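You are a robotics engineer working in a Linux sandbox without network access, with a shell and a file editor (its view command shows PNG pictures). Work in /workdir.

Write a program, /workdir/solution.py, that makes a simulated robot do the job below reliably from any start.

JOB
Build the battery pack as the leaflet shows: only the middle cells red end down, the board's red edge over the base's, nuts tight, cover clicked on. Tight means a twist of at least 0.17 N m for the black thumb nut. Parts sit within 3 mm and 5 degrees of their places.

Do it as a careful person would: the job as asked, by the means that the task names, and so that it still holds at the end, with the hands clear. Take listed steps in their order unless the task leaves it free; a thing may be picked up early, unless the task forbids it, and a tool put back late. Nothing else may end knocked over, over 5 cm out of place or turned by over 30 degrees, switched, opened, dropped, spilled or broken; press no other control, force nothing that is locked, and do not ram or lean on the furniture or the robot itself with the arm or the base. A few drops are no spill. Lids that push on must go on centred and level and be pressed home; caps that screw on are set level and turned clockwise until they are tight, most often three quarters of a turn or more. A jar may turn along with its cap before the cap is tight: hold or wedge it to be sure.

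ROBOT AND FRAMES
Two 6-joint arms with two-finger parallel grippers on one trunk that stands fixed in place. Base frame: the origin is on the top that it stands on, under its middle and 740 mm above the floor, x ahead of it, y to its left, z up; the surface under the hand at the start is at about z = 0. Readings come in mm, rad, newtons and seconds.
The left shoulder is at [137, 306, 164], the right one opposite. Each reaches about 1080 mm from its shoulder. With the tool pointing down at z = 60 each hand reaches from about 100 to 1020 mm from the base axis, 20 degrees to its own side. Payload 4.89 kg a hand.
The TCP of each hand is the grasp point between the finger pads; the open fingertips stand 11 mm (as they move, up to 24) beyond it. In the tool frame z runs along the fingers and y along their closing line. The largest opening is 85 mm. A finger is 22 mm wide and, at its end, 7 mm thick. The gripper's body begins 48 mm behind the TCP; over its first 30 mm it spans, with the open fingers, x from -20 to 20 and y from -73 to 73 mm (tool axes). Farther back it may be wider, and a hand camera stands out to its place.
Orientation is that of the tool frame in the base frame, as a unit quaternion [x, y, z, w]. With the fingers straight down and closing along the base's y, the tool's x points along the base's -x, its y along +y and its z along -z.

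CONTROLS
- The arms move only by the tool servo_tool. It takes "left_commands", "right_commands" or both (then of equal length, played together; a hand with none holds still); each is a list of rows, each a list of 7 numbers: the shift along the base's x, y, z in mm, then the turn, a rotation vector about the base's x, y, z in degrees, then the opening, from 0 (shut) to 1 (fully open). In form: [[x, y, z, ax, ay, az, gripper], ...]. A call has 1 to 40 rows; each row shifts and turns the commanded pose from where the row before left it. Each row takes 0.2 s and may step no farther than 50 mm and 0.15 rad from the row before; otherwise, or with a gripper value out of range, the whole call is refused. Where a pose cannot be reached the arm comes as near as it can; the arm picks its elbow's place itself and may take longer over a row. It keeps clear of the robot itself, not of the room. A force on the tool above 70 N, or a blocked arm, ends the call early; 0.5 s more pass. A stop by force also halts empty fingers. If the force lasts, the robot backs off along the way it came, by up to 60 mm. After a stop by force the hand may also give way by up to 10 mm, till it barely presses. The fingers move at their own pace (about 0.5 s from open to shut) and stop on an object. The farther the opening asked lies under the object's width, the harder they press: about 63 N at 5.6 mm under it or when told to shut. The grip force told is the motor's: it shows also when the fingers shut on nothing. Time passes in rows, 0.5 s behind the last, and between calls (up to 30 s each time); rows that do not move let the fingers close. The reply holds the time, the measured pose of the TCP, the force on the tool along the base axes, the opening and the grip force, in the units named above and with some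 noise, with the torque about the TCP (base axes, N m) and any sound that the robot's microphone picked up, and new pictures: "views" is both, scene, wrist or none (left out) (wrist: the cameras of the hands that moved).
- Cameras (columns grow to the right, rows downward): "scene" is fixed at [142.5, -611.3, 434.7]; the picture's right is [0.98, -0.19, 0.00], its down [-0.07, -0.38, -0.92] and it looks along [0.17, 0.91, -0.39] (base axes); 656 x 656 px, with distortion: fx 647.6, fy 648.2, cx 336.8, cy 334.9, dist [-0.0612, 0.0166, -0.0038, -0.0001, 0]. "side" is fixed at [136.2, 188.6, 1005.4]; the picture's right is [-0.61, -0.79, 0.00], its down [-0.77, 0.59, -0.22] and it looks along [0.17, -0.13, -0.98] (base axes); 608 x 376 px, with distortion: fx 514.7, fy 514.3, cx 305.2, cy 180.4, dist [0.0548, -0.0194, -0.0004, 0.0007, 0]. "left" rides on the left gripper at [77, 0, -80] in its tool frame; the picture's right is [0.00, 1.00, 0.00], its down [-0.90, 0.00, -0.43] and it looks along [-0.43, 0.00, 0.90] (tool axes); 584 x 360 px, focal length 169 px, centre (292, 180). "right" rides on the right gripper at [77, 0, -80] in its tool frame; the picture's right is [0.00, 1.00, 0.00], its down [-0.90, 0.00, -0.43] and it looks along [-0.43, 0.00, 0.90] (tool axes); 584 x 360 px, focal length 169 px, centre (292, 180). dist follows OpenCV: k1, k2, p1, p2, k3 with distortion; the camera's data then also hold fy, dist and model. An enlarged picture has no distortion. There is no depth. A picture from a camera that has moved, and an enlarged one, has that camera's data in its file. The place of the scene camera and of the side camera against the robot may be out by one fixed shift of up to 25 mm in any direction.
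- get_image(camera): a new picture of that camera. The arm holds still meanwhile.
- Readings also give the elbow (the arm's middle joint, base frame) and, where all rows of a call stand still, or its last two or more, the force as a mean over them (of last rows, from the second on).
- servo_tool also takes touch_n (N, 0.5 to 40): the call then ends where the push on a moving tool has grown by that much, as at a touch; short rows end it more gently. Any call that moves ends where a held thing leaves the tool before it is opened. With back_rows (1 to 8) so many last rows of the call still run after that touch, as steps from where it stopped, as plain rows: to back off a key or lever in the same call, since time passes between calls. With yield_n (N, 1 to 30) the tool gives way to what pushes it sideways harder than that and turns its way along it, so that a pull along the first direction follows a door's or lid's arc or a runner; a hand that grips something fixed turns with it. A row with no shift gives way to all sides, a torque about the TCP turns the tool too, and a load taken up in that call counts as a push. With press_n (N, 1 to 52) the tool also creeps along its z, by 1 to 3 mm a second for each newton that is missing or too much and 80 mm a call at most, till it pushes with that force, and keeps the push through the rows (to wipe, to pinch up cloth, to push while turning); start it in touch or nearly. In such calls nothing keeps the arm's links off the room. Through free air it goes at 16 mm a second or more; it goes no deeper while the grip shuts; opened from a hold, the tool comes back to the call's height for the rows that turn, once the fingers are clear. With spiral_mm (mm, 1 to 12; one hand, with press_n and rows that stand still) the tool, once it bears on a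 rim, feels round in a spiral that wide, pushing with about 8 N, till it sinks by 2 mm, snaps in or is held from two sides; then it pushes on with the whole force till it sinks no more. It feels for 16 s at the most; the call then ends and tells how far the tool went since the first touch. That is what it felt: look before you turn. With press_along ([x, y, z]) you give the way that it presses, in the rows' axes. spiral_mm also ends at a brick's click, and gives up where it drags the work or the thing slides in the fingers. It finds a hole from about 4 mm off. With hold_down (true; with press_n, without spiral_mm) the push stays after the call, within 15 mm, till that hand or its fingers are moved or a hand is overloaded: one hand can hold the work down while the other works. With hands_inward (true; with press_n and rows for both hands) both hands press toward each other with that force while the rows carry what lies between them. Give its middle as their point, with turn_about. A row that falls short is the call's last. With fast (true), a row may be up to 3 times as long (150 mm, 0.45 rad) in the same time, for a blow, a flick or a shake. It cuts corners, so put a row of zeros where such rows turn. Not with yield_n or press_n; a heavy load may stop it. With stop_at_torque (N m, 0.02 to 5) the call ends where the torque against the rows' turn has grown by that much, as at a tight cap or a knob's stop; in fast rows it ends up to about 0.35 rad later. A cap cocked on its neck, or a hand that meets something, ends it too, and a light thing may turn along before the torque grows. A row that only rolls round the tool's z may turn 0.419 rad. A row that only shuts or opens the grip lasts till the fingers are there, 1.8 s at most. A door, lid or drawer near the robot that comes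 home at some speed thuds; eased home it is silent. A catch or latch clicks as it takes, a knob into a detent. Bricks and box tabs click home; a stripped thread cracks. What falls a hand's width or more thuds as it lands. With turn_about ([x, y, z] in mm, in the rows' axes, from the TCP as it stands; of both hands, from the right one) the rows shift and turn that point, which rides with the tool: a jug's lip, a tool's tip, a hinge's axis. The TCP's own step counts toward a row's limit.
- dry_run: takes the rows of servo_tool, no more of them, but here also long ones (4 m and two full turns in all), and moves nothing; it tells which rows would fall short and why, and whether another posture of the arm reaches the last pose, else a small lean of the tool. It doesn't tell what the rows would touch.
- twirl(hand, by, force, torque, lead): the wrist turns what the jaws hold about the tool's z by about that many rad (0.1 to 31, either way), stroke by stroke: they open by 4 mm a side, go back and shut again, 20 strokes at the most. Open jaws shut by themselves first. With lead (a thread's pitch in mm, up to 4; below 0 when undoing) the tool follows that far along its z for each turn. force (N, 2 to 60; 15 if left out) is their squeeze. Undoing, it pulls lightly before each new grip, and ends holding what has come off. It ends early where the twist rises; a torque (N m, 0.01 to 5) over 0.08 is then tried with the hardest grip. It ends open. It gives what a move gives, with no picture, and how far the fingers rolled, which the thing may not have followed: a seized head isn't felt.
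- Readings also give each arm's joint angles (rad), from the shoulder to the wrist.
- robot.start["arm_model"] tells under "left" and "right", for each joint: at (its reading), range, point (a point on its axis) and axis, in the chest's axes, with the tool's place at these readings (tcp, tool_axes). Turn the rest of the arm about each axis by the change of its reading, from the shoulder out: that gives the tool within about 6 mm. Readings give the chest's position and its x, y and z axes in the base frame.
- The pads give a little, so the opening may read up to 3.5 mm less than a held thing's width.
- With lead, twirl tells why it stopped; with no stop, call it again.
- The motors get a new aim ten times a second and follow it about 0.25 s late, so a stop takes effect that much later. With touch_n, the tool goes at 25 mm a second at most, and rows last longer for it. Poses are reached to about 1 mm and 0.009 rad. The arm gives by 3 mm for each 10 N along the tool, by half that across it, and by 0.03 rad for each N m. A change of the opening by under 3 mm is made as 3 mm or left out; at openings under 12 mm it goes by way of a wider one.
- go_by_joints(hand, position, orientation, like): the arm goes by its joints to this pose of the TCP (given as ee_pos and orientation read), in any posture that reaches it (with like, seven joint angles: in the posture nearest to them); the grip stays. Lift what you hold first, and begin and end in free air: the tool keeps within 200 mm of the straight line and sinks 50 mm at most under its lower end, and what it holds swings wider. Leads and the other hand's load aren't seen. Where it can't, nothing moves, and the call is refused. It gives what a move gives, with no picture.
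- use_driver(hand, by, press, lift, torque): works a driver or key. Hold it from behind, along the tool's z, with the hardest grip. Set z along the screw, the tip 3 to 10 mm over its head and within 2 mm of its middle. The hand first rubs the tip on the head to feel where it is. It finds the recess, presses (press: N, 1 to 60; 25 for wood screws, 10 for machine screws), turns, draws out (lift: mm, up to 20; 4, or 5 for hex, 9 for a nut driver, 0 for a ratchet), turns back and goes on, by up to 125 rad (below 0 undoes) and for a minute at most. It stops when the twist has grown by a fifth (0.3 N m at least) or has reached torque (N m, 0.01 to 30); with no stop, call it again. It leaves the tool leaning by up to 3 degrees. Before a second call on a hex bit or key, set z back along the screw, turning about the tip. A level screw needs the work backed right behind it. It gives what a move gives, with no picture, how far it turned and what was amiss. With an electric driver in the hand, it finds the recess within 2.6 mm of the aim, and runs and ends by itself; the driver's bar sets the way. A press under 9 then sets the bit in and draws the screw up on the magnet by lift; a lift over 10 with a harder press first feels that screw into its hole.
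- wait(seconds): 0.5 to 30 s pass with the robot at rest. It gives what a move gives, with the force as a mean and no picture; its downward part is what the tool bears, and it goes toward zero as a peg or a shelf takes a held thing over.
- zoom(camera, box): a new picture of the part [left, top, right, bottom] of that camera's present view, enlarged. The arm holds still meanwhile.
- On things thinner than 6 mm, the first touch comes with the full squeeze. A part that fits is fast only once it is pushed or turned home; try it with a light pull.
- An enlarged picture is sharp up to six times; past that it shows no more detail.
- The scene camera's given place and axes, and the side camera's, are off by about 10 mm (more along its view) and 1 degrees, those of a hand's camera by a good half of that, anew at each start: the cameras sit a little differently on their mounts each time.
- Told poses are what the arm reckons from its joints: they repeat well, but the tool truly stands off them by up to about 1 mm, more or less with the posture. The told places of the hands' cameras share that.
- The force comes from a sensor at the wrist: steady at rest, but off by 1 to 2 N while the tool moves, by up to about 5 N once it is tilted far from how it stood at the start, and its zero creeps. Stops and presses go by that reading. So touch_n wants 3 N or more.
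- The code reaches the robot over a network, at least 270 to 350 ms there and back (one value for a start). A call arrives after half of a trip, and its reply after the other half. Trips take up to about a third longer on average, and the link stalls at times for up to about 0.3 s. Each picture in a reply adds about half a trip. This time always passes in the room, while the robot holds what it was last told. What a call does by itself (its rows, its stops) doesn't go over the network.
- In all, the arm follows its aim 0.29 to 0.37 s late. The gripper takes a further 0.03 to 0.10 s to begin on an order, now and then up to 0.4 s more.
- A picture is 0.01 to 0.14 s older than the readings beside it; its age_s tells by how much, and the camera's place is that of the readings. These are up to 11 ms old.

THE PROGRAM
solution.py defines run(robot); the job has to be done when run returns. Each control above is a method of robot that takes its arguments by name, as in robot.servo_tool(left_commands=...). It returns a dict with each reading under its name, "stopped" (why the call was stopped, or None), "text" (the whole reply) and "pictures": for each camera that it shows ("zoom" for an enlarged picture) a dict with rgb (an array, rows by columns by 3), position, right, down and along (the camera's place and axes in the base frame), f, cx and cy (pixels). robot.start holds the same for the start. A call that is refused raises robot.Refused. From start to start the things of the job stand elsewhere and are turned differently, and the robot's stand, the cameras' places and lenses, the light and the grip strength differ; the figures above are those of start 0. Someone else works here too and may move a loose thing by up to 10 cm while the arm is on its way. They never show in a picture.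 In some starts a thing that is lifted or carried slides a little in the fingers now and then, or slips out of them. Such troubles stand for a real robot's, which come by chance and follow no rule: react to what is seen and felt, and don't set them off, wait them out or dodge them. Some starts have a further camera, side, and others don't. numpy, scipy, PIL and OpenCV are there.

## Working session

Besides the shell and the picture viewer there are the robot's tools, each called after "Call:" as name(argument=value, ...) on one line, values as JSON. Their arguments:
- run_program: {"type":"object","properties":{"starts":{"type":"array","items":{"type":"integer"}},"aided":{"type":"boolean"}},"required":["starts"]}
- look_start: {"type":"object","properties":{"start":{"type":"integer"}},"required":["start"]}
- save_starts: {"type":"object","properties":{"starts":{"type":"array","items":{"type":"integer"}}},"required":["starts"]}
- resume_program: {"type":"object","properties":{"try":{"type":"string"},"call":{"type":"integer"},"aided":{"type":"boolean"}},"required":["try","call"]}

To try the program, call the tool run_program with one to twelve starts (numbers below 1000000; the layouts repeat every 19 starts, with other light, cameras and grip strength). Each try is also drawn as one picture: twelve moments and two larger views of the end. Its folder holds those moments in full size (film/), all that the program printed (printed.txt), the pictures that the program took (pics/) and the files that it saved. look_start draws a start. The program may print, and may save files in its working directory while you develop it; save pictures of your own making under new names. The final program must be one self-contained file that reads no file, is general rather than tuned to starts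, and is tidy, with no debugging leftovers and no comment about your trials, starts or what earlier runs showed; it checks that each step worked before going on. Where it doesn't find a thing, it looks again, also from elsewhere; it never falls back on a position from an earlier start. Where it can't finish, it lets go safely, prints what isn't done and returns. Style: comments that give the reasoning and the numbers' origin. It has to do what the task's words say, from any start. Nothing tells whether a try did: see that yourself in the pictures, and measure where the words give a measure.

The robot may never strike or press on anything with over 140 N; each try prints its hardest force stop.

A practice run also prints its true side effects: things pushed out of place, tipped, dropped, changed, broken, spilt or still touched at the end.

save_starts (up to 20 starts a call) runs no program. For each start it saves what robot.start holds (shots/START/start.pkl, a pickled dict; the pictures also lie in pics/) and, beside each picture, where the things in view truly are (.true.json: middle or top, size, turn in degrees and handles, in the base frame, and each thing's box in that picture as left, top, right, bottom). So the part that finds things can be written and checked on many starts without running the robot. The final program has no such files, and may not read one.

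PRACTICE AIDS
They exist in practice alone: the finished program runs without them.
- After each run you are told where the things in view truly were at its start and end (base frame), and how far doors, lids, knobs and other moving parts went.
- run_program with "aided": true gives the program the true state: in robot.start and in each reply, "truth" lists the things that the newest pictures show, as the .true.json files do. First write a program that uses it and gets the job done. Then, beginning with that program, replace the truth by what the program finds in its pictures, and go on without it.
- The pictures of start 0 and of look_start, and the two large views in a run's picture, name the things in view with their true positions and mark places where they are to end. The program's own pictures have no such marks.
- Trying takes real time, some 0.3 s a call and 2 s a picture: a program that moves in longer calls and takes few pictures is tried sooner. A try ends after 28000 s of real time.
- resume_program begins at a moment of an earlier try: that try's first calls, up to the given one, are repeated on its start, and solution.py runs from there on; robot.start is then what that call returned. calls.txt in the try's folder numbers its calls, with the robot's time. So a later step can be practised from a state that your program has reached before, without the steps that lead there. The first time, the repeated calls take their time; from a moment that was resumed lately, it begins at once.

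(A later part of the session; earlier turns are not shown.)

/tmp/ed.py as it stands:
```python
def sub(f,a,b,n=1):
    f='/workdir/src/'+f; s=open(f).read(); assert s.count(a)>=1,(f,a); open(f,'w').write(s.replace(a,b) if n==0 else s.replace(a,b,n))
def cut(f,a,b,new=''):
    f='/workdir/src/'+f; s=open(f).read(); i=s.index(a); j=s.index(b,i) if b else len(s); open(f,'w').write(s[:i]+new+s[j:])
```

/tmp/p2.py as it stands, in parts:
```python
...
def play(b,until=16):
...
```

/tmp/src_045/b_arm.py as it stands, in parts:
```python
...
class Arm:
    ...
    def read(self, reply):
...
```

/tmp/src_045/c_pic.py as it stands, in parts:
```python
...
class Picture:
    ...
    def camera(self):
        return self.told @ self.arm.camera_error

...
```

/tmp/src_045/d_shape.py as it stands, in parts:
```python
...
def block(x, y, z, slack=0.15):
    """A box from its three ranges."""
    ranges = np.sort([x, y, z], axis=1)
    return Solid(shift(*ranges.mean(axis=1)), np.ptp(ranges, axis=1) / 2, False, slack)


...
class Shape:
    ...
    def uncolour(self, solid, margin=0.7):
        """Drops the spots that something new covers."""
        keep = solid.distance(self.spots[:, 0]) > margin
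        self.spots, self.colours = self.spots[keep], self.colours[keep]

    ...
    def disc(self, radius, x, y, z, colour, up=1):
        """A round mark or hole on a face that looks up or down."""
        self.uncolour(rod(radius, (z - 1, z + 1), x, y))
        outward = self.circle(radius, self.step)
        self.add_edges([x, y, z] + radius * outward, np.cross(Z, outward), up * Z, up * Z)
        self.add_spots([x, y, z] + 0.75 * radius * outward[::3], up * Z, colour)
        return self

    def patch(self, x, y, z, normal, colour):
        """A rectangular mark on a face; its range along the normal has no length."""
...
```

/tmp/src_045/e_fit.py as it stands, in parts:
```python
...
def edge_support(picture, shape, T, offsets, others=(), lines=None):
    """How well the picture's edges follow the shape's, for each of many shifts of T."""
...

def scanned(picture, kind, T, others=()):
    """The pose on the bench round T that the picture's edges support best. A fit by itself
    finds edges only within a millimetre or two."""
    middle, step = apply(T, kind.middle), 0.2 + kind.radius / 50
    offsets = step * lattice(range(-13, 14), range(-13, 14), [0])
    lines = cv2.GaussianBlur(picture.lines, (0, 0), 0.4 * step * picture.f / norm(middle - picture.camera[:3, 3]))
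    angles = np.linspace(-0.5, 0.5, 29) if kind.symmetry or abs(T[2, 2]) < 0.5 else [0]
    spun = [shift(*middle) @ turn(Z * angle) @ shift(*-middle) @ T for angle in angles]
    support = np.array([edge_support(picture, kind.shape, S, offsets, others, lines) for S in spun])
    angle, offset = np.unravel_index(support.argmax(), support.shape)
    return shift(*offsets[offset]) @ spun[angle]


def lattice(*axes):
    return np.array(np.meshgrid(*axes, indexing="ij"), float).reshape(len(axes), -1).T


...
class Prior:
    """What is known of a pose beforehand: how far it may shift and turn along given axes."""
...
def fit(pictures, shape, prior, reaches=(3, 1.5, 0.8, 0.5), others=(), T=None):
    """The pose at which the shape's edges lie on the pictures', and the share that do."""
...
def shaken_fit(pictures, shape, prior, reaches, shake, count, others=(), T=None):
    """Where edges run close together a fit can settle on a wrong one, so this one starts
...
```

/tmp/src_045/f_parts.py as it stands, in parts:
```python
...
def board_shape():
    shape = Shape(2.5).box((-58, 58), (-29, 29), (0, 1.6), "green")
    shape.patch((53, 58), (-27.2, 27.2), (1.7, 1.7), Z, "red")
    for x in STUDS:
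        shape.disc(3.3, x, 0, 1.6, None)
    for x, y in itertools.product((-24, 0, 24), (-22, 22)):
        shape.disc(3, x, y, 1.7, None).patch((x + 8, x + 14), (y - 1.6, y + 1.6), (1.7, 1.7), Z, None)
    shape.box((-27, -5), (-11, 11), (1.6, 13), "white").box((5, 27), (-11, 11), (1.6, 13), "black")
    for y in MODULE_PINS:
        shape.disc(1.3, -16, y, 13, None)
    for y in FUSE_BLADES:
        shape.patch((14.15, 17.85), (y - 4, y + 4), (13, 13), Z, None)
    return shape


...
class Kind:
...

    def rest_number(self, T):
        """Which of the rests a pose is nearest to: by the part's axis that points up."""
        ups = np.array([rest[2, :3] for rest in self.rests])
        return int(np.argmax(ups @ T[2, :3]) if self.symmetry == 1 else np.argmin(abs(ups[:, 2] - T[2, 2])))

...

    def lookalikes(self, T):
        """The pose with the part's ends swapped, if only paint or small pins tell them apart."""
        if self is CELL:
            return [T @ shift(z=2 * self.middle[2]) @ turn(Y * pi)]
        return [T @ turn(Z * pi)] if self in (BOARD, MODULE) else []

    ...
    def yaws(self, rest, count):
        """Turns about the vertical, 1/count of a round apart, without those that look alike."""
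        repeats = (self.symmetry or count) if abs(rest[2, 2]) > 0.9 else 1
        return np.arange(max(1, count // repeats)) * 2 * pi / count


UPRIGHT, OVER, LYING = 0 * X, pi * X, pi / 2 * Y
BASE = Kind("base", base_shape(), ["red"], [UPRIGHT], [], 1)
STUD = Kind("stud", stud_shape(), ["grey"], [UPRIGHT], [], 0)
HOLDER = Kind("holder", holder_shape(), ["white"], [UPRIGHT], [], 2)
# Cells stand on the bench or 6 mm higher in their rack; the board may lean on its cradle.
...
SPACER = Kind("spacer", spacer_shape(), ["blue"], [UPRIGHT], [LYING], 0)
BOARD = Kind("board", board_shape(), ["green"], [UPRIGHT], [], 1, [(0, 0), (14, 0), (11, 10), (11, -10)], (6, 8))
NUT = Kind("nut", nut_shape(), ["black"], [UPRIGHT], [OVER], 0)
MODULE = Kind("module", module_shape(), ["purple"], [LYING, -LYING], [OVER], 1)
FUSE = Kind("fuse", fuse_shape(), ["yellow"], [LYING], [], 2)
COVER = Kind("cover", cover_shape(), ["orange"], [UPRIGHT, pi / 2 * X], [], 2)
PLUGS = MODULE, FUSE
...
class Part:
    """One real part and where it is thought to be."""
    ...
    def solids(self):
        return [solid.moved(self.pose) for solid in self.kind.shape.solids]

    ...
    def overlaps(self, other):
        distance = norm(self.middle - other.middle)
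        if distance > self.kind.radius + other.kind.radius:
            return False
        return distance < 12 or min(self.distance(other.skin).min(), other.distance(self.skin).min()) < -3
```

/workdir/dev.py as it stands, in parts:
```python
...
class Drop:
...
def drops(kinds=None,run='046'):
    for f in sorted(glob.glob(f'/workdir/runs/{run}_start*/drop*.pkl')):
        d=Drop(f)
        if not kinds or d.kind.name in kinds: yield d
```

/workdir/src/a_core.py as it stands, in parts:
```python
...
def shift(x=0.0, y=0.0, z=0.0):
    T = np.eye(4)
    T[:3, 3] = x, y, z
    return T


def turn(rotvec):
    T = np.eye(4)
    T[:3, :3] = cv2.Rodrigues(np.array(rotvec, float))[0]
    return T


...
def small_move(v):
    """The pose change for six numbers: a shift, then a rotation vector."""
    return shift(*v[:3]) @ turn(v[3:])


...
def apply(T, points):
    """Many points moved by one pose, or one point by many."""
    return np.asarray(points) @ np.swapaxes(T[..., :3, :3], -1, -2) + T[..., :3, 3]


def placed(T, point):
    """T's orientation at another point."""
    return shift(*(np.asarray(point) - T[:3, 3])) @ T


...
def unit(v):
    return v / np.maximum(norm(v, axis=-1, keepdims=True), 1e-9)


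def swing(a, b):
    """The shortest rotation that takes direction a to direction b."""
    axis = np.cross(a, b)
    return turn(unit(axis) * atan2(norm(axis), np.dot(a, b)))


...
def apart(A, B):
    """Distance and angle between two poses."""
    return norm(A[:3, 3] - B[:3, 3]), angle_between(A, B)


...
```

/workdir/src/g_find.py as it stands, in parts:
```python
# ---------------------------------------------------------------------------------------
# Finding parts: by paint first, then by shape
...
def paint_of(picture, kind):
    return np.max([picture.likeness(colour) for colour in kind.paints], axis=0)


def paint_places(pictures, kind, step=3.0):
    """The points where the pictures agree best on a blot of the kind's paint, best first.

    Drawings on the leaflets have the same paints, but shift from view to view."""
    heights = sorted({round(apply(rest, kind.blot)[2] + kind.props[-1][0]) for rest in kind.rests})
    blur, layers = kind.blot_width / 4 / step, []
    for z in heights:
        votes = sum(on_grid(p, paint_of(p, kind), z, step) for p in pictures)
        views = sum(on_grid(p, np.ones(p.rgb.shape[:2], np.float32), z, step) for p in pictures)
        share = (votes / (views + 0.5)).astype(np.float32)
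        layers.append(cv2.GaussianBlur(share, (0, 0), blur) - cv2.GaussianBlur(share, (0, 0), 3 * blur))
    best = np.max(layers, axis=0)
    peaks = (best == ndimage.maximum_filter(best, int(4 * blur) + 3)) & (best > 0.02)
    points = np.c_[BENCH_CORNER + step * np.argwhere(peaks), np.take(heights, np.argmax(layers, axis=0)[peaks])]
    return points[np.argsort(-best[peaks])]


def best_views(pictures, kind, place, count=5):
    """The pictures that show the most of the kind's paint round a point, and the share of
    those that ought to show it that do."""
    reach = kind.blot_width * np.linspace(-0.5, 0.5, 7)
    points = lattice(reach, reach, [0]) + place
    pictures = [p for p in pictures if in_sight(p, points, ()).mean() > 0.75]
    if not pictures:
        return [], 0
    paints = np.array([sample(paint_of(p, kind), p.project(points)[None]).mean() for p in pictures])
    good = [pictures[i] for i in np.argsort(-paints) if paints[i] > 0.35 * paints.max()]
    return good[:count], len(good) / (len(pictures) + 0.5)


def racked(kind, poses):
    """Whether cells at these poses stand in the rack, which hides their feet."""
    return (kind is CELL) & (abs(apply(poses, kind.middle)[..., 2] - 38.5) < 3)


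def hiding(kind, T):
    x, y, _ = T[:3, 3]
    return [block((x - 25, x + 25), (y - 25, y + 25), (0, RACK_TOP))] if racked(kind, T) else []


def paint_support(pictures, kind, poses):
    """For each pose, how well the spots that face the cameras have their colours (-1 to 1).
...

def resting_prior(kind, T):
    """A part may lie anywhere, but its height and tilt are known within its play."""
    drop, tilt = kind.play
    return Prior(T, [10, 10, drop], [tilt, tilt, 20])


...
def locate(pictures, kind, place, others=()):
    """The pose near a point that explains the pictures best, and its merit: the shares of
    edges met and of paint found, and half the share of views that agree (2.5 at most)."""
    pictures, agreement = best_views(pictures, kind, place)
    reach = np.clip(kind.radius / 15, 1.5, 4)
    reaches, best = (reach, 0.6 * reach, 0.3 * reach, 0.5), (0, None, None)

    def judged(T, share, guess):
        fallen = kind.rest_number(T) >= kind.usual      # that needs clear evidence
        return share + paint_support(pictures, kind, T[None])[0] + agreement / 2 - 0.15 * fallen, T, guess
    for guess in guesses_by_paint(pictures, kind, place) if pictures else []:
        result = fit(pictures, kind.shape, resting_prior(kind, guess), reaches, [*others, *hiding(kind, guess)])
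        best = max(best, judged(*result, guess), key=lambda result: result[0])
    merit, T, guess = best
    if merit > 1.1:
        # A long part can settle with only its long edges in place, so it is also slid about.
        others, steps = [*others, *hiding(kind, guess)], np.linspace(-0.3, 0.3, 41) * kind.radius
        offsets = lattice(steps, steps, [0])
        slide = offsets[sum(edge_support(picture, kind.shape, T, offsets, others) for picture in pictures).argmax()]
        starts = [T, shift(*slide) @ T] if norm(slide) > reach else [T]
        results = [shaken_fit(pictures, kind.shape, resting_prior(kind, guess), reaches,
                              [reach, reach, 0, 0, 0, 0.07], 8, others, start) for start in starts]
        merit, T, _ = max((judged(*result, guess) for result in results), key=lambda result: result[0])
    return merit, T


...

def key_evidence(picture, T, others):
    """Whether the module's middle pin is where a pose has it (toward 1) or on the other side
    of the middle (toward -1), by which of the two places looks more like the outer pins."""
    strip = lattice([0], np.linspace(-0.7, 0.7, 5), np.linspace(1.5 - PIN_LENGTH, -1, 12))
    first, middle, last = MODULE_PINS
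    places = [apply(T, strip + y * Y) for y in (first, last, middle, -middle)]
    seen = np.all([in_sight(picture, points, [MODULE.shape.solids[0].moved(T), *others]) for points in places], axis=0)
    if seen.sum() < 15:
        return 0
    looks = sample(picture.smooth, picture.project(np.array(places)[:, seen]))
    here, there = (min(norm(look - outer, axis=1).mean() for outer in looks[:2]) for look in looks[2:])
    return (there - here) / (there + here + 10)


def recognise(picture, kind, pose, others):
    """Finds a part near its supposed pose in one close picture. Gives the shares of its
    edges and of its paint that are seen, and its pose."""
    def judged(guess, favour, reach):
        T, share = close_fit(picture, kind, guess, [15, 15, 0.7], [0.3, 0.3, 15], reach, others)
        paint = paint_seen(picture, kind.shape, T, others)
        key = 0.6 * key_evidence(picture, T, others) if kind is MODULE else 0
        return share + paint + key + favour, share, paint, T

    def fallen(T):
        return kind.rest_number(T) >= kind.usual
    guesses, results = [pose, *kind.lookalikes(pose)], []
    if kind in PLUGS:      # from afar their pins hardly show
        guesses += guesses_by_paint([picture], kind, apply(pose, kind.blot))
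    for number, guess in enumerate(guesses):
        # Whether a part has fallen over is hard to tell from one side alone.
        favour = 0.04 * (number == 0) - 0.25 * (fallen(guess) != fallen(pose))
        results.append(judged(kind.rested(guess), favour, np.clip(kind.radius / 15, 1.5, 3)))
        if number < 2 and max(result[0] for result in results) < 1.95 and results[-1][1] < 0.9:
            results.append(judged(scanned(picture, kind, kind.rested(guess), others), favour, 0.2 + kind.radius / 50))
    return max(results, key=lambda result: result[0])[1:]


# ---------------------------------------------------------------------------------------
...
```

```bash
cd /workdir && export OMP_NUM_THREADS=1 && cat > /tmp/a.py <<'E'
exec(open('/tmp/ed.py').read())
sub('f_parts.py','''        shape.disc(3.3, x, 0, 1.6, None)
''','''        shape.disc(3.3, x, 0, 1.6, None).disc(3.3, x, 0, 0, None, -1)
    for x in (-24, 0, 24):
        shape.patch((x - 5.1, x + 5.1), (-24.1, 24.1), (-0.2, -0.2), -Z, "grey")
''')
cut('f_parts.py','    def rest_number(self, T):','    def lookalikes','''    def ups(self, T):
        """For each rest, the part's direction that then points up; of like ones, the nearest to a pose's."""
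        ups, sideways = np.array([rest[2, :3] for rest in self.rests]), T[2, :2]
        if self.symmetry == 0:
            ups[:, :2] = norm(ups[:, :2], axis=1, keepdims=True) * unit(sideways)
        if self.symmetry == 2:
            ups[ups[:, :2] @ sideways < 0, :2] *= -1
        return ups

    def tilt(self, T):
        """The angle by which a pose is off the nearest of the usual rests."""
        return acos(np.clip(max(self.ups(T)[:self.usual] @ T[2, :3]), -1, 1))

    def rested(self, T):
        """The pose with its height and tilt made exactly those of the nearest rest."""
        number, middle = np.argmax(self.ups(T) @ T[2, :3]), apply(T, self.middle)
        heights = apply(self.rests[number], self.middle)[2] + np.array(self.props)[:, 0] * (number < self.usual)
        middle[2] = heights[np.argmin(abs(heights - middle[2]))]
        return placed(swing(T[:3, :3] @ self.ups(T)[number], Z) @ T, middle) @ shift(*-self.middle)

    def askew(self, T):
        """Whether a pose is none of the rests, so that the part has to lie on something."""
        distance, angle = apart(*(pose @ shift(*self.middle) for pose in (T, self.rested(T))))
        return distance > self.play[0] + 1.5 or angle > radians(2 * self.play[1] + 4)

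    def settled(self, T):
        """A measured pose, made more exact by what is known of the rests."""
        return T if self.play[0] > 1 or self.askew(T) else self.rested(T)

''')
sub('f_parts.py','["white"], [UPRIGHT], [], 2)','["white"], [UPRIGHT], [ON_SIDE], 2)')
sub('f_parts.py','["green"], [UPRIGHT], [], 1,','["green"], [UPRIGHT], [OVER], 1,')
sub('f_parts.py','[UPRIGHT], [OVER], 0)','[UPRIGHT], [OVER, LYING, radians(47) * Y], 0)      # on hub and rim')
sub('f_parts.py','[LYING, -LYING], [OVER], 1)','[LYING, -LYING], [OVER, ON_SIDE, -ON_SIDE, LYING / 2, -LYING / 2], 1)')
sub('f_parts.py','[LYING], [], 2)','[LYING], [OVER, ON_SIDE], 2)')
sub('f_parts.py','[UPRIGHT, pi / 2 * X], [], 2)','[UPRIGHT, ON_SIDE], [LYING], 2)')
sub('f_parts.py','UPRIGHT, OVER, LYING = 0 * X, pi * X, pi / 2 * Y','UPRIGHT, OVER, LYING, ON_SIDE = 0 * X, pi * X, pi / 2 * Y, pi / 2 * X')
sub('e_fit.py','abs(T[2, 2]) < 0.5 else [0]','abs(T[2, 2]) < 0.98 else [0]')
sub('g_find.py','''def paint_places(pictures, kind, step=3.0):
    """The points where the pictures agree best on a blot of the kind's paint, best first.
''','''def paint_places(pictures, kind, known, fallen=False, step=3.0):
    """The points where the pictures agree best on a blot of the kind's paint, best first.
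    A part that has fallen may lie on top of something.
''')
sub('g_find.py','''for rest in kind.rests})
    blur,''','''for rest in kind.rests[:kind.usual]})
    heights = np.arange(3, 120, 6) if fallen else heights
    blur,''')
sub('g_find.py','''    return points[np.argsort(-best[peaks])]''','''    points = points[np.argsort(-best[peaks])]
    return points[np.all([part.distance(points) > 2 for part in known], axis=0)] if known else points''')
sub('g_find.py','''(abs(apply(poses, kind.middle)[..., 2] - 38.5) < 3)''','''(abs(apply(poses, kind.middle)[..., 2] - 38.5) < 3) & (abs(poses[..., 2, 2]) > 0.95)''')
cut('g_find.py','def resting_prior','def key_evidence','''def resting_prior(kind, T, fallen):
    """A part may lie anywhere, but unless it has fallen its height and tilt are known within its play."""
    drop, tilt = (10, 20) if fallen else kind.play
    return Prior(T, [10, 10, drop], [tilt, tilt, 20])


def guesses_by_paint(pictures, kind, place, fallen=False):
    """Poses near a place that fit the paint: all ways of resting climb toward it."""
    lying = [(turn(Z * yaw) @ shift(z=z) @ turn(Y * radians(tilt)) @ rest, number)
             for number, rest in enumerate(kind.rests[:None if fallen else kind.usual])
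             for z, tilt in ([(max(0, place[2] - apply(rest, kind.blot)[2]), 0)] if fallen else kind.props)
             for yaw in kind.yaws(rest, 16)]
    guesses, ways = shift(*place[:2]) @ np.array([T for T, _ in lying]), np.array([way for _, way in lying])
    moves = np.eye(6)[[2, 3, 4, 5] if fallen else [5]]
    moves = np.r_[lattice([0, -1, 1], [0, -1, 1], *[[0]] * 4), moves, -moves] * np.repeat([kind.radius, 1], 3)
    for step in np.repeat((0.4, 0.25, 0.25, 0.12, 0.12, 0.06, 0.06, 0.03), 1 + fallen):
        pivots = np.array([shift(*point) for point in apply(guesses, kind.blot)])
        tries = np.stack([pivots @ small_move(step * move) @ inv(pivots) @ guesses for move in moves], axis=1)
        support = paint_support(pictures, kind, tries.reshape(-1, 4, 4)).reshape(len(tries), -1)
        guesses, support = tries[np.arange(len(tries)), support.argmax(axis=1)], support.max(axis=1)
        order = np.argsort(-support)
        rank = np.array([np.sum(ways[order[:i]] == ways[number]) for i, number in enumerate(order)])
        keep = order[(rank == 0) | (rank < 16) & (support[order] > support.max() - 0.15 - step)]
        guesses, ways, support = guesses[keep], ways[keep], support[keep]
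    distinct = []
    for T, way in zip(guesses[support > 0.25], ways):
        if all(apart(T, other)[0] > 3 or apart(T, other)[1] > 0.25 for other, _ in distinct):
            if sum(way == other for _, other in distinct) < 4 + 2 * fallen:
                distinct.append((T, way))
    return [T for T, _ in distinct]


def locate(pictures, kind, place, known, fallen=False):
    """The pose near a point that explains the pictures best, and its merit: the shares of
    edges met and of paint found, and half the share of views that agree (2.5 at most)."""
    pictures, agreement = best_views(pictures, kind, place)
    others = [part.solids[0] for part in known if norm(part.middle - place) < 200]
    reach = np.clip(kind.radius / 15, 1.5, 4)
    reaches, best = reach * np.array([2, 1.5] * fallen + [1, 0.6, 0.3, 0.5 / reach]), (0, None, None)

    def judged(T, share, guess):
        return share + paint_support(pictures, kind, T[None])[0] + agreement / 2, T, guess
    for guess in guesses_by_paint(pictures, kind, place, fallen) if pictures else []:
        result = fit(pictures, kind.shape, resting_prior(kind, guess, fallen), reaches, [*others, *hiding(kind, guess)])
        best = max(best, judged(*result, guess), key=lambda result: result[0])
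    merit, T, guess = best
    if merit > 1.1:
        # A long part can settle with only its long edges in place, so it is also slid about.
        others, steps = [*others, *hiding(kind, guess)], np.linspace(-0.3, 0.3, 41) * kind.radius
        offsets = lattice(steps, steps, [0])
        slide = offsets[sum(edge_support(picture, kind.shape, T, offsets, others) for picture in pictures).argmax()]
        starts = [T, shift(*slide) @ T] if norm(slide) > reach else [T]
        shake = [reach, reach, reach * fallen, 0.07 * fallen, 0.07 * fallen, 0.07]
        results = [shaken_fit(pictures, kind.shape, resting_prior(kind, guess, fallen), reaches[-4:], shake, 8, others, start)
                   for start in starts]
        merit, T, _ = max((judged(*result, guess) for result in results), key=lambda result: result[0])
    return merit, T


def find(pictures, kind, count, known, caution=0.0):
    """Up to so many parts of a kind that are none of the known parts, the surest first.

    Dark corners can pass for nuts, bright wood for the fuse and paper for holders, so these
    need more merit than the rest. caution: how much more than usual is asked."""
    least = {NUT: 2.0, FUSE: 1.8, HOLDER: 1.75}.get(kind, 1.55) + caution
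    found, parts = {}, []
    for number, place in enumerate(paint_places(pictures, kind, known)[:2 * count + 14] if pictures else []):
        if number > count + 1 and sum(found[part] > least + 0.25 for part in parts) >= count:
            break
        merit, T = locate(pictures, kind, place, known)
        if merit > least:
            found[Part(kind, T if kind is BOARD else kind.rested(T))], parts = merit, []
            for part in sorted(found, key=found.get, reverse=True):
                if not any(part.overlaps(other) for other in [*known, *parts]):
                    parts.append(part)
    return parts[:count]


''')
cut('g_find.py','    def fallen(T):','# ------','''    guesses, results = [pose, *kind.lookalikes(pose)], []
    if kind in PLUGS and kind.tilt(pose) < 0.2 and not kind.askew(pose):      # from afar their pins hardly show
        guesses += guesses_by_paint([picture], kind, apply(pose, kind.blot))
    for number, guess in enumerate(map(kind.settled, guesses)):
        favour = 0.04 * (number == 0)
        results.append(judged(guess, favour, np.clip(kind.radius / 15, 1.5, 3)))
        if number < 2 and max(result[0] for result in results) < 1.95 and results[-1][1] < 0.9:
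            results.append(judged(scanned(picture, kind, guess, others), favour, 0.2 + kind.radius / 50))
    return max(results, key=lambda result: result[0])[1:]


''')
sub('g_find.py','''share, paint, T

    guesses,''','''share, paint, T
    guesses,''')
E
python - < /tmp/a.py; grep -n "rest_number\|rested(" src/*.py | cut -c1-170; cat > /tmp/f1.py <<'E'
exec(open('dev.py').read())
import time,os
ims=[];res={}
for d in drops(os.environ['K'].split()):
    t0=time.time();k=d.kind;place=d.c+np.random.default_rng(1).normal(size=3)*[2,2,4]
    known=[p for p in d.known if any(norm(p.middle-x['centre'])<10 for x in d.seen)]
    m,T=locate(d.close,k,place,known,True)
    if T is None: print(d.name,k.name,'none');continue
    P,ag=best_views(d.close,k,place);pa=paint_support(P,k,T[None])[0]
    tilt=np.degrees(acos(np.clip(T[2,2],-1,1)));e=norm(apply(T,k.middle)-d.c);dt=abs(tilt-d.truth['tilt'])
    if k in(HOLDER,SPACER): dt=min(dt,abs(180-tilt-d.truth['tilt']))
    print(f"{d.name} {k.name[:3]} {m:.2f}={m-pa-ag/2:.2f}+{pa:.2f} e{e:.1f} t{dt:.0f} {'A' if k.askew(T) else ''} {time.time()-t0:.0f}s{' BAD' if e>3 or dt>6 else ''}",end=' | ',flush=True);res[d.name]=T
pickle.dump(res,open('/tmp/res_'+os.environ['K'].split()[0]+'.pkl','wb'))
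E
K="nut module fuse spacer" python - < /tmp/f1.py > /tmp/f1a.txt 2>&1 & K="board holder cell" python - < /tmp/f1.py > /tmp/f1b.txt 2>&1; wait; cat /tmp/f1a.txt /tmp/f1b.txt
```

```text
src/f_parts.py:134:    def rested(self, T):
src/f_parts.py:143:        distance, angle = apart(*(pose @ shift(*self.middle) for pose in (T, self.rested(T))))
src/f_parts.py:148:        return T if self.play[0] > 1 or self.askew(T) else self.rested(T)
src/g_find.py:160:            found[Part(kind, T if kind is BOARD else kind.rested(T))], parts = merit, []
src/i_work.py:187:                part.pose = part.kind.rested(raised(part.pose, -part.skin[:, 2].min()))
src/i_zplan.py:57:            return self.kind.rest_number(place.pose) < self.kind.usual
src/j_job.py:309:        self.bench.parts.append(Part(step.kind, step.kind.rested(self.pack.pose @ step.place)))
0.00 mod 2.15=0.77+0.93 e0.7 t1 A 4s | 0.01 nut 2.26=0.88+0.94 e0.3 t1 A 1s | 0.04 spa 2.33=0.88+1.00 e0.3 t0  1s | 0.05 nut 1.84=0.66+0.82 e0.6 t0  1s | 0.10 spa 2.38=0.95+0.98 e0.5 t0  1s | 1.00 mod 1.89=0.53+0.92 e3.1 t7 A 2s BAD | 1.01 nut 2.00=0.65+0.90 e0.4 t1 A 1s | 1.03 fus 1.78=0.33+1.00 e8.0 t8 A 2s BAD | 1.04 spa 2.15=0.72+0.97 e0.3 t0  1s | 1.05 nut 1.97=0.68+0.86 e0.3 t1 A 1s | 1.13 fus 1.99=0.61+0.93 e0.7 t2 A 2s | 2.00 mod 2.11=0.70+0.95 e0.6 t0  4s | 2.01 nut 2.18=0.74+0.98 e0.9 t0  1s | 2.03 fus 2.25=0.79+1.00 e0.4 t0  2s | 2.04 spa 2.39=0.94+0.99 e0.3 t0  1s | 2.05 nut 2.15=0.81+0.89 e0.5 t0  1s | 3.00 mod 1.61=0.36+0.80 e0.7 t25 A 3s BAD | 3.01 nut 1.84=0.43+0.95 e6.0 t134 A 1s BAD | 3.03 fus 2.21=0.77+1.00 e0.6 t1 A 1s | 3.04 spa 2.30=0.86+0.99 e0.9 t0 A 1s | 3.05 nut 1.74=0.32+0.97 e19.4 t92 A 1s BAD | 3.10 spa 2.34=0.89+0.99 e0.6 t0  1s | 4.01 nut 2.25=0.80+1.00 e0.2 t0  1s | 4.03 fus 1.84=0.39+1.00 e1.6 t39 A 1s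 BAD | 4.04 spa 2.40=0.95+0.99 e0.7 t0  1s | 4.05 nut 1.75=0.30+0.99 e10.9 t55 A 2s BAD | 4.07 mod 1.68=0.40+0.82 e2.5 t5 A 2s | 4.10 spa 2.21=0.78+0.97 e0.8 t1  1s | 4.13 fus 1.89=0.44+1.00 e6.5 t16 A 1s BAD | 5.01 nut 1.76=0.35+0.96 e4.2 t153 A 1s BAD | 5.03 fus 1.93=0.50+1.00 e7.3 t60 A 1s BAD | 5.04 spa 2.11=0.87+0.97 e0.9 t0  0s | 5.05 nut 2.11=0.75+0.96 e0.8 t0 A 0s | 6.01 nut 1.87=0.41+1.00 e2.5 t41 A 1s BAD | 6.04 spa 2.42=0.99+0.99 e1.1 t0 A 0s | 6.05 nut 2.29=0.84+1.00 e0.5 t0  1s | 6.10 spa 2.14=0.70+0.99 e0.5 t0  0s | 0.02 boa 1.15=0.17+0.52 e62.7 t136 A 2s BAD | 0.06 cel 2.14=0.69+0.99 e0.6 t0 A 1s | 0.09 cel 2.14=0.70+0.99 e0.7 t1 A 1s | 0.15 hol 2.26=0.97+0.83 e0.8 t0 A 1s | 1.02 boa 1.11=0.19+0.46 e31.3 t5 A 2s BAD | 1.06 cel 2.02=0.59+0.98 e0.9 t1 A 1s | 1.08 hol 2.19=0.85+0.88 e0.2 t0 A 1s | 1.09 cel 2.00=0.65+0.89 e0.4 t0  1s | 1.15 hol 2.25=0.90+0.90 e0.4 t0 A 1s | 2.02 boa 1.13=0.19+0.49 e35.4 t123 A 2s BAD | 2.06 cel 2.08=0.66+0.97 e0.5 t0  1s | 2.08 hol 2.29=0.91+0.93 e0.2 t0 A 1s | 2.09 cel 2.08=0.63+1.00 e0.6 t0 A 1s | 2.14 cel 2.12=0.66+1.00 e0.6 t0  1s | 2.15 hol 2.36=0.99+0.92 e0.8 t1 A 1s | 3.02 boa 1.82=0.81+0.56 e1.1 t0 A 1s | 3.06 cel 2.18=0.73+1.00 e0.9 t0  1s | 3.09 cel 2.09=0.64+1.00 e0.7 t0  1s | 3.11 boa 1.87=0.85+0.57 e0.9 t0  2s | 3.14 cel 2.15=0.71+1.00 e0.6 t1 A 1s | 3.15 hol 2.35=0.97+0.92 e0.8 t0 A 1s | 4.02 boa 1.36=0.25+0.65 e18.7 t22 A 2s BAD | 4.06 cel 2.08=0.64+0.99 e1.0 t0  1s | 4.08 hol 2.30=0.98+0.87 e1.1 t0  1s | 4.09 cel 2.06=0.65+0.97 e0.7 t0 A 1s | 4.11 boa 1.74=0.84+0.62 e0.5 t0  1s | 4.14 cel 1.99=0.59+0.95 e0.8 t0  1s | 4.15 hol 2.27=0.98+0.86 e0.8 t0 A 0s | 5.02 boa 1.77=0.72+0.59 e1.0 t0 A 2s | 5.06 cel 2.01=0.59+0.97 e0.6 t0  1s | 5.08 hol 2.22=0.90+0.87 e0.2 t1 A 1s | 5.09 cel 1.99=0.59+0.94 e0.9 t0 A 1s | 6.02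 boa 1.17=0.23+0.49 e51.1 t27 A 2s BAD | 6.06 cel 2.13=0.74+0.94 e0.4 t0  1s | 6.08 hol 1.67=0.55+0.68 e6.7 t14 A 1s BAD | 6.09 cel 2.13=0.68+0.99 e0.6 t0  1s | 6.11 boa 1.83=0.84+0.55 e0.6 t0  1s | 
```

```bash
cd /workdir && export OMP_NUM_THREADS=1 && cat > /tmp/a.py <<'E'
exec(open('/tmp/ed.py').read())
sub('f_parts.py','-Z, "grey")','-Z, "white")')
cut('g_find.py','def guesses_by_paint','    moves = np.eye(6)','''def ways_to_lie(kind, place, fallen, count):
    """Poses at a place in all rests, each at so many turns, and the numbers of their rests."""
    lying = [(turn(Z * yaw) @ shift(z=z) @ turn(Y * radians(tilt)) @ rest, number)
             for number, rest in enumerate(kind.rests[:None if fallen else kind.usual])
             for z, tilt in ([(max(0, place[2] - apply(rest, kind.blot)[2]), 0)] if fallen else kind.props)
             for yaw in kind.yaws(rest, count)]
    return shift(*place[:2]) @ np.array([T for T, _ in lying]), np.array([way for _, way in lying])


def guesses_by_edges(pictures, kind, place):
    """Poses of a fallen part near a place that fit the edges, for where its paint doesn't stand out."""
    step, found = kind.radius / 10, []
    offsets = step * lattice(range(-6, 7), range(-6, 7), range(-6, 7, 2))
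    lines = [blurred_lines(picture, place, 0.5 * step) for picture in pictures]
    for T in ways_to_lie(kind, place, True, 24)[0]:
        support = sum(edge_support(picture, kind.shape, T, offsets, (), blurred) for picture, blurred in zip(pictures, lines))
        found.append((support.max(), shift(*offsets[support.argmax()]) @ T))
    return [T for _, T in sorted(found, key=lambda result: -result[0])[:24]]


def guesses_by_paint(pictures, kind, place, fallen=False):
    """Poses near a place that fit the paint: all ways of resting climb toward it."""
    guesses, ways = ways_to_lie(kind, place, fallen, 16)
''')
sub('g_find.py','''    for guess in guesses_by_paint(pictures, kind, place, fallen) if pictures else []:
''','''    if not pictures:
        return 0, None
    for guess in guesses_by_paint(pictures, kind, place, fallen) + (guesses_by_edges(pictures, kind, place) if fallen else []):
''')
sub('e_fit.py','''    lines = cv2.GaussianBlur(picture.lines, (0, 0), 0.4 * step * picture.f / norm(middle - picture.camera[:3, 3]))
''','''    lines = blurred_lines(picture, middle, 0.4 * step)
''')
sub('e_fit.py','''def scanned(''','''def blurred_lines(picture, point, blur_mm):
    return cv2.GaussianBlur(picture.lines, (0, 0), blur_mm * picture.f / norm(point - picture.camera[:3, 3]))


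def scanned(''')
sub('g_find.py','''        shake = [reach, reach, reach * fallen, 0.07 * fallen, 0.07 * fallen, 0.07]
        results = [shaken_fit(pictures, kind.shape, resting_prior(kind, guess, fallen), reaches[-4:], shake, 8, others, start)
''','''        shake, count = ([reach] * 3 + [0.15] * 3, 30) if fallen else ([reach, reach, 0, 0, 0, 0.07], 8)
        results = [shaken_fit(pictures, kind.shape, resting_prior(kind, guess, fallen), reaches, shake, count, others, start)
''')
E
python - < /tmp/a.py; sed -i "s/    print(f\"{d.name} {k.name\[:3\]}/    if e>2 or dt>4 or m<2.0: print(f\"{d.name} {k.name[:3]}/; s/,flush=True);res\[d.name\]=T/,flush=True)\n    res[d.name]=T/" /tmp/f1.py
K="nut module fuse spacer" python - < /tmp/f1.py > /tmp/f1a.txt 2>&1 & K="board holder cell" python - < /tmp/f1.py > /tmp/f1b.txt 2>&1; wait; cat /tmp/f1a.txt /tmp/f1b.txt
```

```text
0.05 nut 1.88=0.68+0.83 e0.4 t0  4s | 1.01 nut 1.98=0.65+0.88 e0.4 t1 A 6s | 1.05 nut 1.97=0.68+0.86 e0.3 t1 A 3s | 1.13 fus 2.00=0.61+0.93 e0.8 t0 A 7s | 3.00 mod 1.62=0.37+0.80 e0.7 t24 A 11s BAD | 3.01 nut 2.21=0.82+0.94 e6.4 t160 A 4s BAD | 3.05 nut 2.06=0.76+0.86 e6.8 t180 A 4s BAD | 4.07 mod 1.99=0.67+0.86 e1.0 t0  10s | 5.01 nut 2.03=0.73+0.84 e6.9 t179 A 5s BAD | 0.02 boa 1.87=0.88+0.53 e0.8 t0 A 10s | 1.02 boa 0.95=0.22+0.27 e51.5 t121 A 15s BAD | 2.02 boa 1.84=0.86+0.53 e0.3 t0 A 11s | 4.02 boa 1.40=0.29+0.65 e20.4 t31 A 9s BAD | 4.11 boa 1.94=0.84+0.82 e0.5 t0  6s | 4.14 cel 1.96=0.58+0.94 e0.5 t0  3s | 5.02 boa 2.00=0.72+0.82 e0.9 t0 A 10s | 5.09 cel 1.99=0.60+0.94 e0.7 t1 A 5s | 6.08 hol 1.91=0.88+0.60 e0.8 t0  3s | 
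```

```bash
cd /workdir && export OMP_NUM_THREADS=1 && cat > /tmp/a.py <<'E'
exec(open('/tmp/ed.py').read())
sub('g_find.py','''        return share + paint_support(pictures, kind, T[None])[0] + agreement / 2, T, guess''','''        sunk = max(0, -1.5 - apply(T, kind.skin)[:, 2].min())      # into the bench
        return share + paint_support(pictures, kind, T[None])[0] + agreement / 2 - 0.1 * sunk * fallen, T, guess''')
exec(open('dev.py').read())
ims=[]
for n in ('1/drop02','4/drop02','3/drop00'):
    d=Drop(f'/workdir/runs/046_start{n}.pkl');print(len(d.close),len(best_views(d.close,d.kind,d.c)[0]),d.truth)
    row=[]
    for p in (d.close*2)[:3]:
        row+=[cv2.resize(p.rgb[...,::-1],(219,135)),cv2.resize(cv2.cvtColor(np.uint8(255*paint_of(p,d.kind)),cv2.COLOR_GRAY2BGR),(219,135))]
    ims.append(np.hstack(row))
cv2.imwrite('/tmp/o.png',np.vstack(ims))
E
python - < /tmp/a.py
```

```text
5 5 {'name': 'green contact board', 'centre': [244.0, -167.0, 11.0], 'size': [116.0, 58.0, 13.0], 'yaw': 96.0, 'tilt': 153, 'foot_top_z': [-8.0, 30.0]}
5 5 {'name': 'green contact board', 'centre': [339.0, 207.0, 7.0], 'size': [116.0, 58.0, 13.0], 'yaw': -111.0, 'tilt': 0, 'foot_top_z': [0.0, 13.0]}
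5 5 {'name': 'purple balance module', 'centre': [289.0, -169.0, 12.0], 'size': [14.0, 26.0, 21.0], 'yaw': -163.0, 'tilt': 47, 'foot_top_z': [-5.0, 29.0]}
```

View /tmp/o.png

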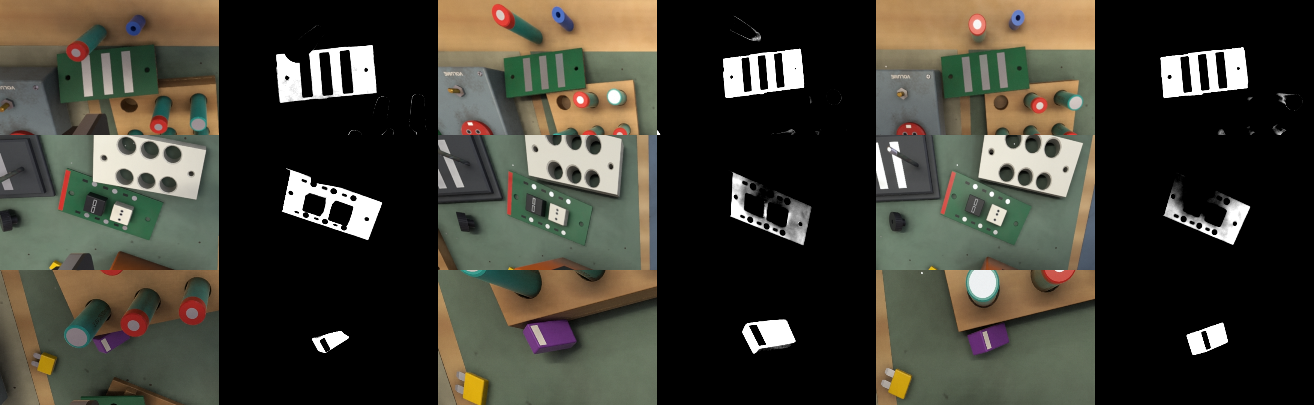

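```bash
cd /workdir && export OMP_NUM_THREADS=1 && cat > /tmp/a.py <<'E'
exec(open('/tmp/ed.py').read())
sub('f_parts.py','-Z, "white")','-Z, None)')
sub('g_find.py','''    moves = np.eye(6)[[2, 3, 4, 5] if fallen else [5]]
    moves = np.r_[lattice([0, -1, 1], [0, -1, 1], *[[0]] * 4), moves, -moves] * np.repeat([kind.radius, 1], 3)
    for step in np.repeat((0.4, 0.25, 0.25, 0.12, 0.12, 0.06, 0.06, 0.03), 1 + fallen):
        pivots = np.array([shift(*point) for point in apply(guesses, kind.blot)])
        tries = np.stack([pivots @ small_move(step * move) @ inv(pivots) @ guesses for move in moves], axis=1)
''','''    level = np.r_[lattice([0, -1, 1], [0, -1, 1], *[[0]] * 4), lattice(*[[0]] * 5, [-1, 1])]
    free = np.r_[level, np.eye(6)[2:5], -np.eye(6)[2:5]]
    steps = (0.4, 0.25, 0.25, 0.12, 0.12, 0.06, 0.06, 0.03)
    for step, moves in [(step, level) for step in steps] + [(step, free) for step in np.repeat(steps[2:], 2)] * fallen:
        pivots = np.array([shift(*point) for point in apply(guesses, kind.blot)])
        moves = step * moves * np.repeat([kind.radius, 1], 3)
        tries = np.stack([pivots @ small_move(move) @ inv(pivots) @ guesses for move in moves], axis=1)
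''')
sub('g_find.py','support.max() - 0.15 - step)]','support.max() - 0.15 - max(step, 0.2 * fallen))]')
sub('g_find.py','''    reaches, best = reach * np.array([2, 1.5] * fallen + [1, 0.6, 0.3, 0.5 / reach]), (0, None, None)
''','''    reaches, best = (reach, 0.6 * reach, 0.3 * reach, 0.5), (0, None, None)
''')
cut('g_find.py','    for guess in guesses_by_paint(pictures, kind, place, fallen) +','        best = max(best','''    guesses = guesses_by_paint(pictures, kind, place)
    if fallen:
        guesses += guesses_by_paint(pictures, kind, place, True) + guesses_by_edges(pictures, kind, place)
    for guess, first in itertools.product(guesses, [(), (2 * reach, 1.5 * reach)][:1 + fallen]):
        result = fit(pictures, kind.shape, resting_prior(kind, guess, fallen), first + reaches, [*others, *hiding(kind, guess)])
''')
E
python - < /tmp/a.py
cat > /tmp/f2.py <<'E'
exec(open('dev.py').read())
import time,os
for d in drops(os.environ['K'].split()):
    k=d.kind;known=[p for p in d.known if any(norm(p.middle-x['centre'])<10 for x in d.seen)]
    P=paint_places(d.wide,k,known,True)
    same=[x['centre'] for x in d.seen if x['name']==d.truth['name'] and x is not d.truth and x['centre']!=d.truth['centre']]
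    P=np.array([p for p in P if all(norm(p-c)>k.radius for c in same)])
    e=norm(P-d.c,axis=1) if len(P) else np.array([999]);i=int(np.argmax(e<.6*k.radius+5)) if (e<.6*k.radius+5).any() else e.argmin()
    print(f'{d.name}{k.name[:3]} #{i}/{len(P)} e{e[i]:.0f}',end=' | ',flush=True)
E
K="nut module fuse spacer" python - < /tmp/f1.py > /tmp/f1a.txt 2>&1 & K="board holder cell" python - < /tmp/f1.py > /tmp/f1b.txt 2>&1; wait; cat /tmp/f1a.txt /tmp/f1b.txt; echo; for k in nut module fuse spacer board holder cell; do K=$k python - < /tmp/f2.py | sed -E "s/${k:0:3} //g"; echo " $k"; done
```

```text
0.05 nut 1.87=0.67+0.83 e0.4 t0  4s | 1.01 nut 1.99=0.63+0.90 e0.4 t1 A 5s | 1.05 nut 1.96=0.68+0.86 e0.3 t1 A 3s | 1.13 fus 2.00=0.61+0.93 e0.8 t0 A 6s | 3.00 mod 1.44=0.32+0.66 e2.7 t8 A 13s BAD | 3.05 nut 1.95=0.64+0.87 e0.9 t0  4s | 4.07 mod 1.99=0.67+0.86 e1.0 t0  13s | 5.01 nut 1.95=0.61+0.89 e0.8 t1  5s | 5.05 nut 1.69=0.37+0.92 e0.5 t37 A 2s BAD | 0.02 boa 1.71=0.88+0.38 e0.8 t0 A 10s | 1.02 boa 0.97=0.24+0.28 e4.4 t21  8s BAD | 1.09 cel 2.00=0.65+0.89 e0.3 t0  4s | 2.02 boa 1.70=0.86+0.39 e0.3 t0 A 10s | 4.02 boa 1.94=0.80+0.68 e0.9 t0  9s | 4.11 boa 1.94=0.85+0.82 e0.5 t0  6s | 4.14 cel 2.00=0.59+0.96 e0.8 t0  4s | 5.09 cel 2.00=0.58+0.96 e0.9 t0 A 5s | 6.08 hol 1.91=0.88+0.60 e0.8 t0  4s | 
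0.01#2/94 e3 | 0.05#0/65 e6 | 1.01#6/88 e12 | 1.05#0/85 e2 | 2.01#21/93 e48 | 2.05#1/87 e3 | 3.01#0/90 e4 | 3.05#1/100 e7 | 4.01#0/87 e1 | 4.05#4/81 e3 | 5.01#0/88 e5 | 5.05#2/77 e4 | 6.01#0/84 e6 | 6.05#0/68 e4 |  nut
0.00#0/4 e3 | 1.00#0/3 e2 | 2.00#0/4 e5 | 3.00#0/4 e11 | 4.07#0/3 e9 |  module
1.03#0/13 e12 | 1.13#0/24 e6 | 2.03#0/27 e9 | 3.03#0/29 e6 | 4.03#0/13 e6 | 4.13#1/13 e8 | 5.03#0/18 e7 |  fuse
0.04#0/6 e8 | 0.10#0/10 e8 | 1.04#0/7 e8 | 2.04#0/7 e7 | 3.04#0/11 e5 | 3.10#0/9 e10 | 4.04#0/5 e6 | 4.10#0/8 e7 | 5.04#0/9 e6 | 6.04#0/9 e12 | 6.10#0/20 e8 |  spacer
0.02#0/2 e42 | 1.02#0/3 e42 | 2.02#0/3 e35 | 3.02#0/2 e41 | 3.11#0/3 e42 | 4.02#0/2 e39 | 4.11#1/3 e43 | 5.02#0/3 e38 | 6.02#1/3 e34 | 6.11#0/3 e47 |  board
0.15#4/10 e41 | 1.08#0/8 e37 | 1.15#0/13 e32 | 2.08#0/10 e34 | 2.15#0/8 e26 | 3.15#0/11 e33 | 4.08#0/6 e36 | 4.15#4/11 e44 | 5.08#2/10 e33 | 6.08#1/7 e10 |  holder
0.06#0/79 e19 | 0.09#0/55 e24 | 1.06#0/61 e25 | 1.09#0/52 e25 | 2.06#0/109 e25 | 2.09#0/115 e24 | 2.14#0/50 e25 | 3.06#0/40 e25 | 3.09#0/80 e17 | 3.14#1/62 e17 | 4.06#0/58 e25 | 4.09#1/55 e15 | 4.14#0/68 e25 | 5.06#1/45 e15 | 5.09#0/86 e25 | 6.06#22/87 e71 | 6.09#0/56 e25 |  cell
```

```bash
cd /workdir && export OMP_NUM_THREADS=1 && cat > /tmp/a.py <<'E'
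exec(open('/tmp/ed.py').read())
sub('f_parts.py','''(1.6, 13), "black")
''','''(1.6, 13), "black")
    shape.uncolour(block((-27, 27), (-11, 11), (1.6, 1.6)), 0.1)      # the sockets' undersides
''')
sub('g_find.py','''3 * blur))
    best =''','''3 * blur))
        if fallen:      # a broad blot shows at all heights, but has crisp borders only at its own
            crisp = cv2.GaussianBlur(share ** 2, (0, 0), 2 * blur) / (cv2.GaussianBlur(share, (0, 0), 2 * blur) + 1e-3)
            layers[-1] *= (crisp / 0.6) ** 4
    best =''')
E
python - < /tmp/a.py; sed -i "s/ e{e\[i\]:.0f}'/ e{norm((P[i]-d.c)[:2]):.0f},{(P[i]-d.c)[2]:.0f}'/" /tmp/f2.py; for k in nut module fuse spacer board holder cell; do K=$k python - < /tmp/f2.py | sed -E "s/${k:0:3} //g; s/ \| / /g"; echo " $k"; done
```

```text
0.01#3/54 e2,2 0.05#10/39 e1,3 1.01#8/58 e4,5 1.05#0/49 e1,-2 2.01#10/38 e41,12 2.05#3/45 e1,3 3.01#0/46 e1,-2 3.05#0/52 e6,-5 4.01#0/45 e3,-6 4.05#0/52 e3,0 5.01#0/60 e1,-5 5.05#0/48 e2,-3 6.01#0/46 e4,-8 6.05#0/34 e3,0  nut
0.00#0/1 e1,-3 1.00#0/1 e4,8 2.00#0/1 e5,2 3.00#0/1 e5,9 4.07#0/1 e4,8  module
1.03#0/3 e8,0 1.13#0/3 e4,2 2.03#0/3 e6,0 3.03#0/2 e6,0 4.03#0/1 e6,0 4.13#0/2 e6,0 5.03#0/4 e6,4  fuse
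0.04#0/1 e7,2 0.10#0/1 e5,2 1.04#0/2 e8,2 2.04#0/1 e10,2 3.04#0/1 e5,0 3.10#0/2 e7,2 4.04#0/2 e6,2 4.10#0/1 e3,-4 5.04#0/4 e1,-4 6.04#0/1 e1,12 6.10#0/4 e9,2  spacer
0.02#0/2 e38,3 1.02#1/3 e39,4 2.02#0/3 e37,13 3.02#0/2 e33,4 3.11#0/2 e38,-6 4.02#0/1 e43,-4 4.11#1/2 e44,-13 5.02#1/2 e38,10 6.02#0/3 e37,-5 6.11#0/1 e41,-4  board
0.15#1/7 e40,11 1.08#0/7 e36,3 1.15#0/9 e29,7 2.08#0/7 e30,8 2.15#0/4 e26,10 3.15#0/6 e27,10 4.08#0/3 e32,6 4.15#0/6 e30,6 5.08#1/8 e13,7 6.08#0/3 e17,28  holder
0.06#0/21 e13,9 0.09#0/29 e20,0 1.06#0/14 e25,0 1.09#0/18 e24,0 2.06#0/25 e24,6 2.09#0/34 e7,4 2.14#0/16 e21,6 3.06#0/7 e24,6 3.09#0/15 e14,-6 3.14#0/19 e21,0 4.06#0/24 e25,0 4.09#1/26 e14,4 4.14#0/27 e21,6 5.06#0/4 e21,0 5.09#0/26 e18,1 6.06#11/17 e66,108 6.09#0/19 e22,0  cell
```

```bash
cd /workdir && export OMP_NUM_THREADS=1 && cat > /tmp/a.py <<'E'
exec(open('/tmp/ed.py').read())
sub('g_find.py','''        guesses += guesses_by_paint(pictures, kind, place, True) + guesses_by_edges(pictures, kind, place)
''','''        guesses = guesses_by_paint(pictures, kind, place, True) + guesses
        guesses += guesses_by_edges(pictures, kind, apply(guesses[0], kind.blot) if guesses and kind.radius > 25 else place)
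''')
sub('g_find.py','''def key_evidence''','''def suspects(pictures, kind, known):
    """The parts that a lost one of some kind may be, lying anyhow, the likeliest first."""
    places = paint_places(pictures, kind, known, True)[:16] if pictures else []
    parts = []
    for merit, T in sorted((locate(pictures, kind, place, known, True) for place in places), key=lambda result: -result[0]):
        if merit > 1.4 and not any(Part(kind, T).overlaps(other) for other in parts + [part for part in known if part.kind is kind]):
            parts.append(Part(kind, T))
            parts[-1].merit = merit
    return parts


def key_evidence''')
E
python - < /tmp/a.py; cat > /tmp/f3.py <<'E'
exec(open('dev.py').read())
import time,os
for d in drops(os.environ['K'].split()):
    t0=time.time();k=d.kind;known=[p for p in d.known if p.kind is COVER or any(norm(p.middle-x['centre'])<10 for x in d.seen)]
    same=[x['centre'] for x in d.seen if x['name']==d.truth['name'] and norm(d.c-x['centre'])>8]
    S=[s for s in suspects(d.wide,k,known) if all(norm(s.middle-c)>k.radius for c in same)]
    print(f'{d.name}{k.name[:2]}',*[f"{s.merit:.2f}{'*' if norm(s.middle-d.c)<8 else '~' if norm(s.middle-d.c)<k.radius else ''}" for s in S[:3]],f'{time.time()-t0:.0f}s',end=' | ',flush=True)
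E
K="nut module fuse spacer" timeout 570 python - < /tmp/f3.py > /tmp/f1a.txt 2>&1 & K="board holder cell" timeout 570 python - < /tmp/f3.py > /tmp/f1b.txt 2>&1; wait; cat /tmp/f1a.txt /tmp/f1b.txt
```

```text
0.00mo 2.32* 14s | 0.01nu 2.15* 2.06 1.97 35s | 0.04sp 2.34* 4s | 0.05nu 2.17 1.96 1.95* 50s | 0.10sp 2.30* 4s | 1.00mo 2.14* 14s | 1.01nu 1.98 1.96* 1.95 44s | 1.03fu 2.17* 11s | 1.04sp 2.30* 5s | 1.05nu 1.99* 1.93 1.87 42s | 1.13fu 2.22 2.20* 2.16 7s | 2.00mo 2.27* 17s | 2.01nu 2.02 1.95 1.93 67s | 2.03fu 2.29* 14s | 2.04sp 2.34* 2s | 2.05nu 2.27* 2.00 1.99 60s | 3.00mo 1.43* 17s | 3.01nu 2.19* 1.89 1.89 37s | 3.03fu 2.32* 1.45 10s | 3.04sp 2.30* 5s | 3.05nu 2.14* 1.95 1.95 31s | 3.10sp 2.32* 9s | 4.01nu 2.29* 1.92 1.90 39s | 4.03fu 2.32* 8s | 4.04sp 2.30* 7s | 0.02bo 2.02* 10s | 0.06ce 2.23* 1.55 39s | 0.09ce 2.33* 1.49 33s | 0.15ho 2.26* 22s | 1.02bo 25s | 1.06ce 2.22* 18s | 1.08ho 2.24* 15s | 1.09ce 2.10* 31s | 1.15ho 2.28* 16s | 2.02bo 2.11* 16s | 2.06ce 2.37* 33s | 2.08ho 2.39* 14s | 2.09ce 2.33* 39s | 2.14ce 2.29* 1.76 1.48 34s | 2.15ho 2.34* 8s | 3.02bo 2.14* 23s | 3.06ce 2.19* 26s | 3.09ce 2.26* 1.52 26s | 3.11bo 2.16* 15s | 3.14ce 2.38* 1.46 1.43 30s | 3.15ho 2.31* 2.04 8s | 4.02bo 1.94* 8s | 4.06ce 2.14* 29s | 4.08ho 2.32* 7s | 4.09ce 2.30* 28s | 
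```

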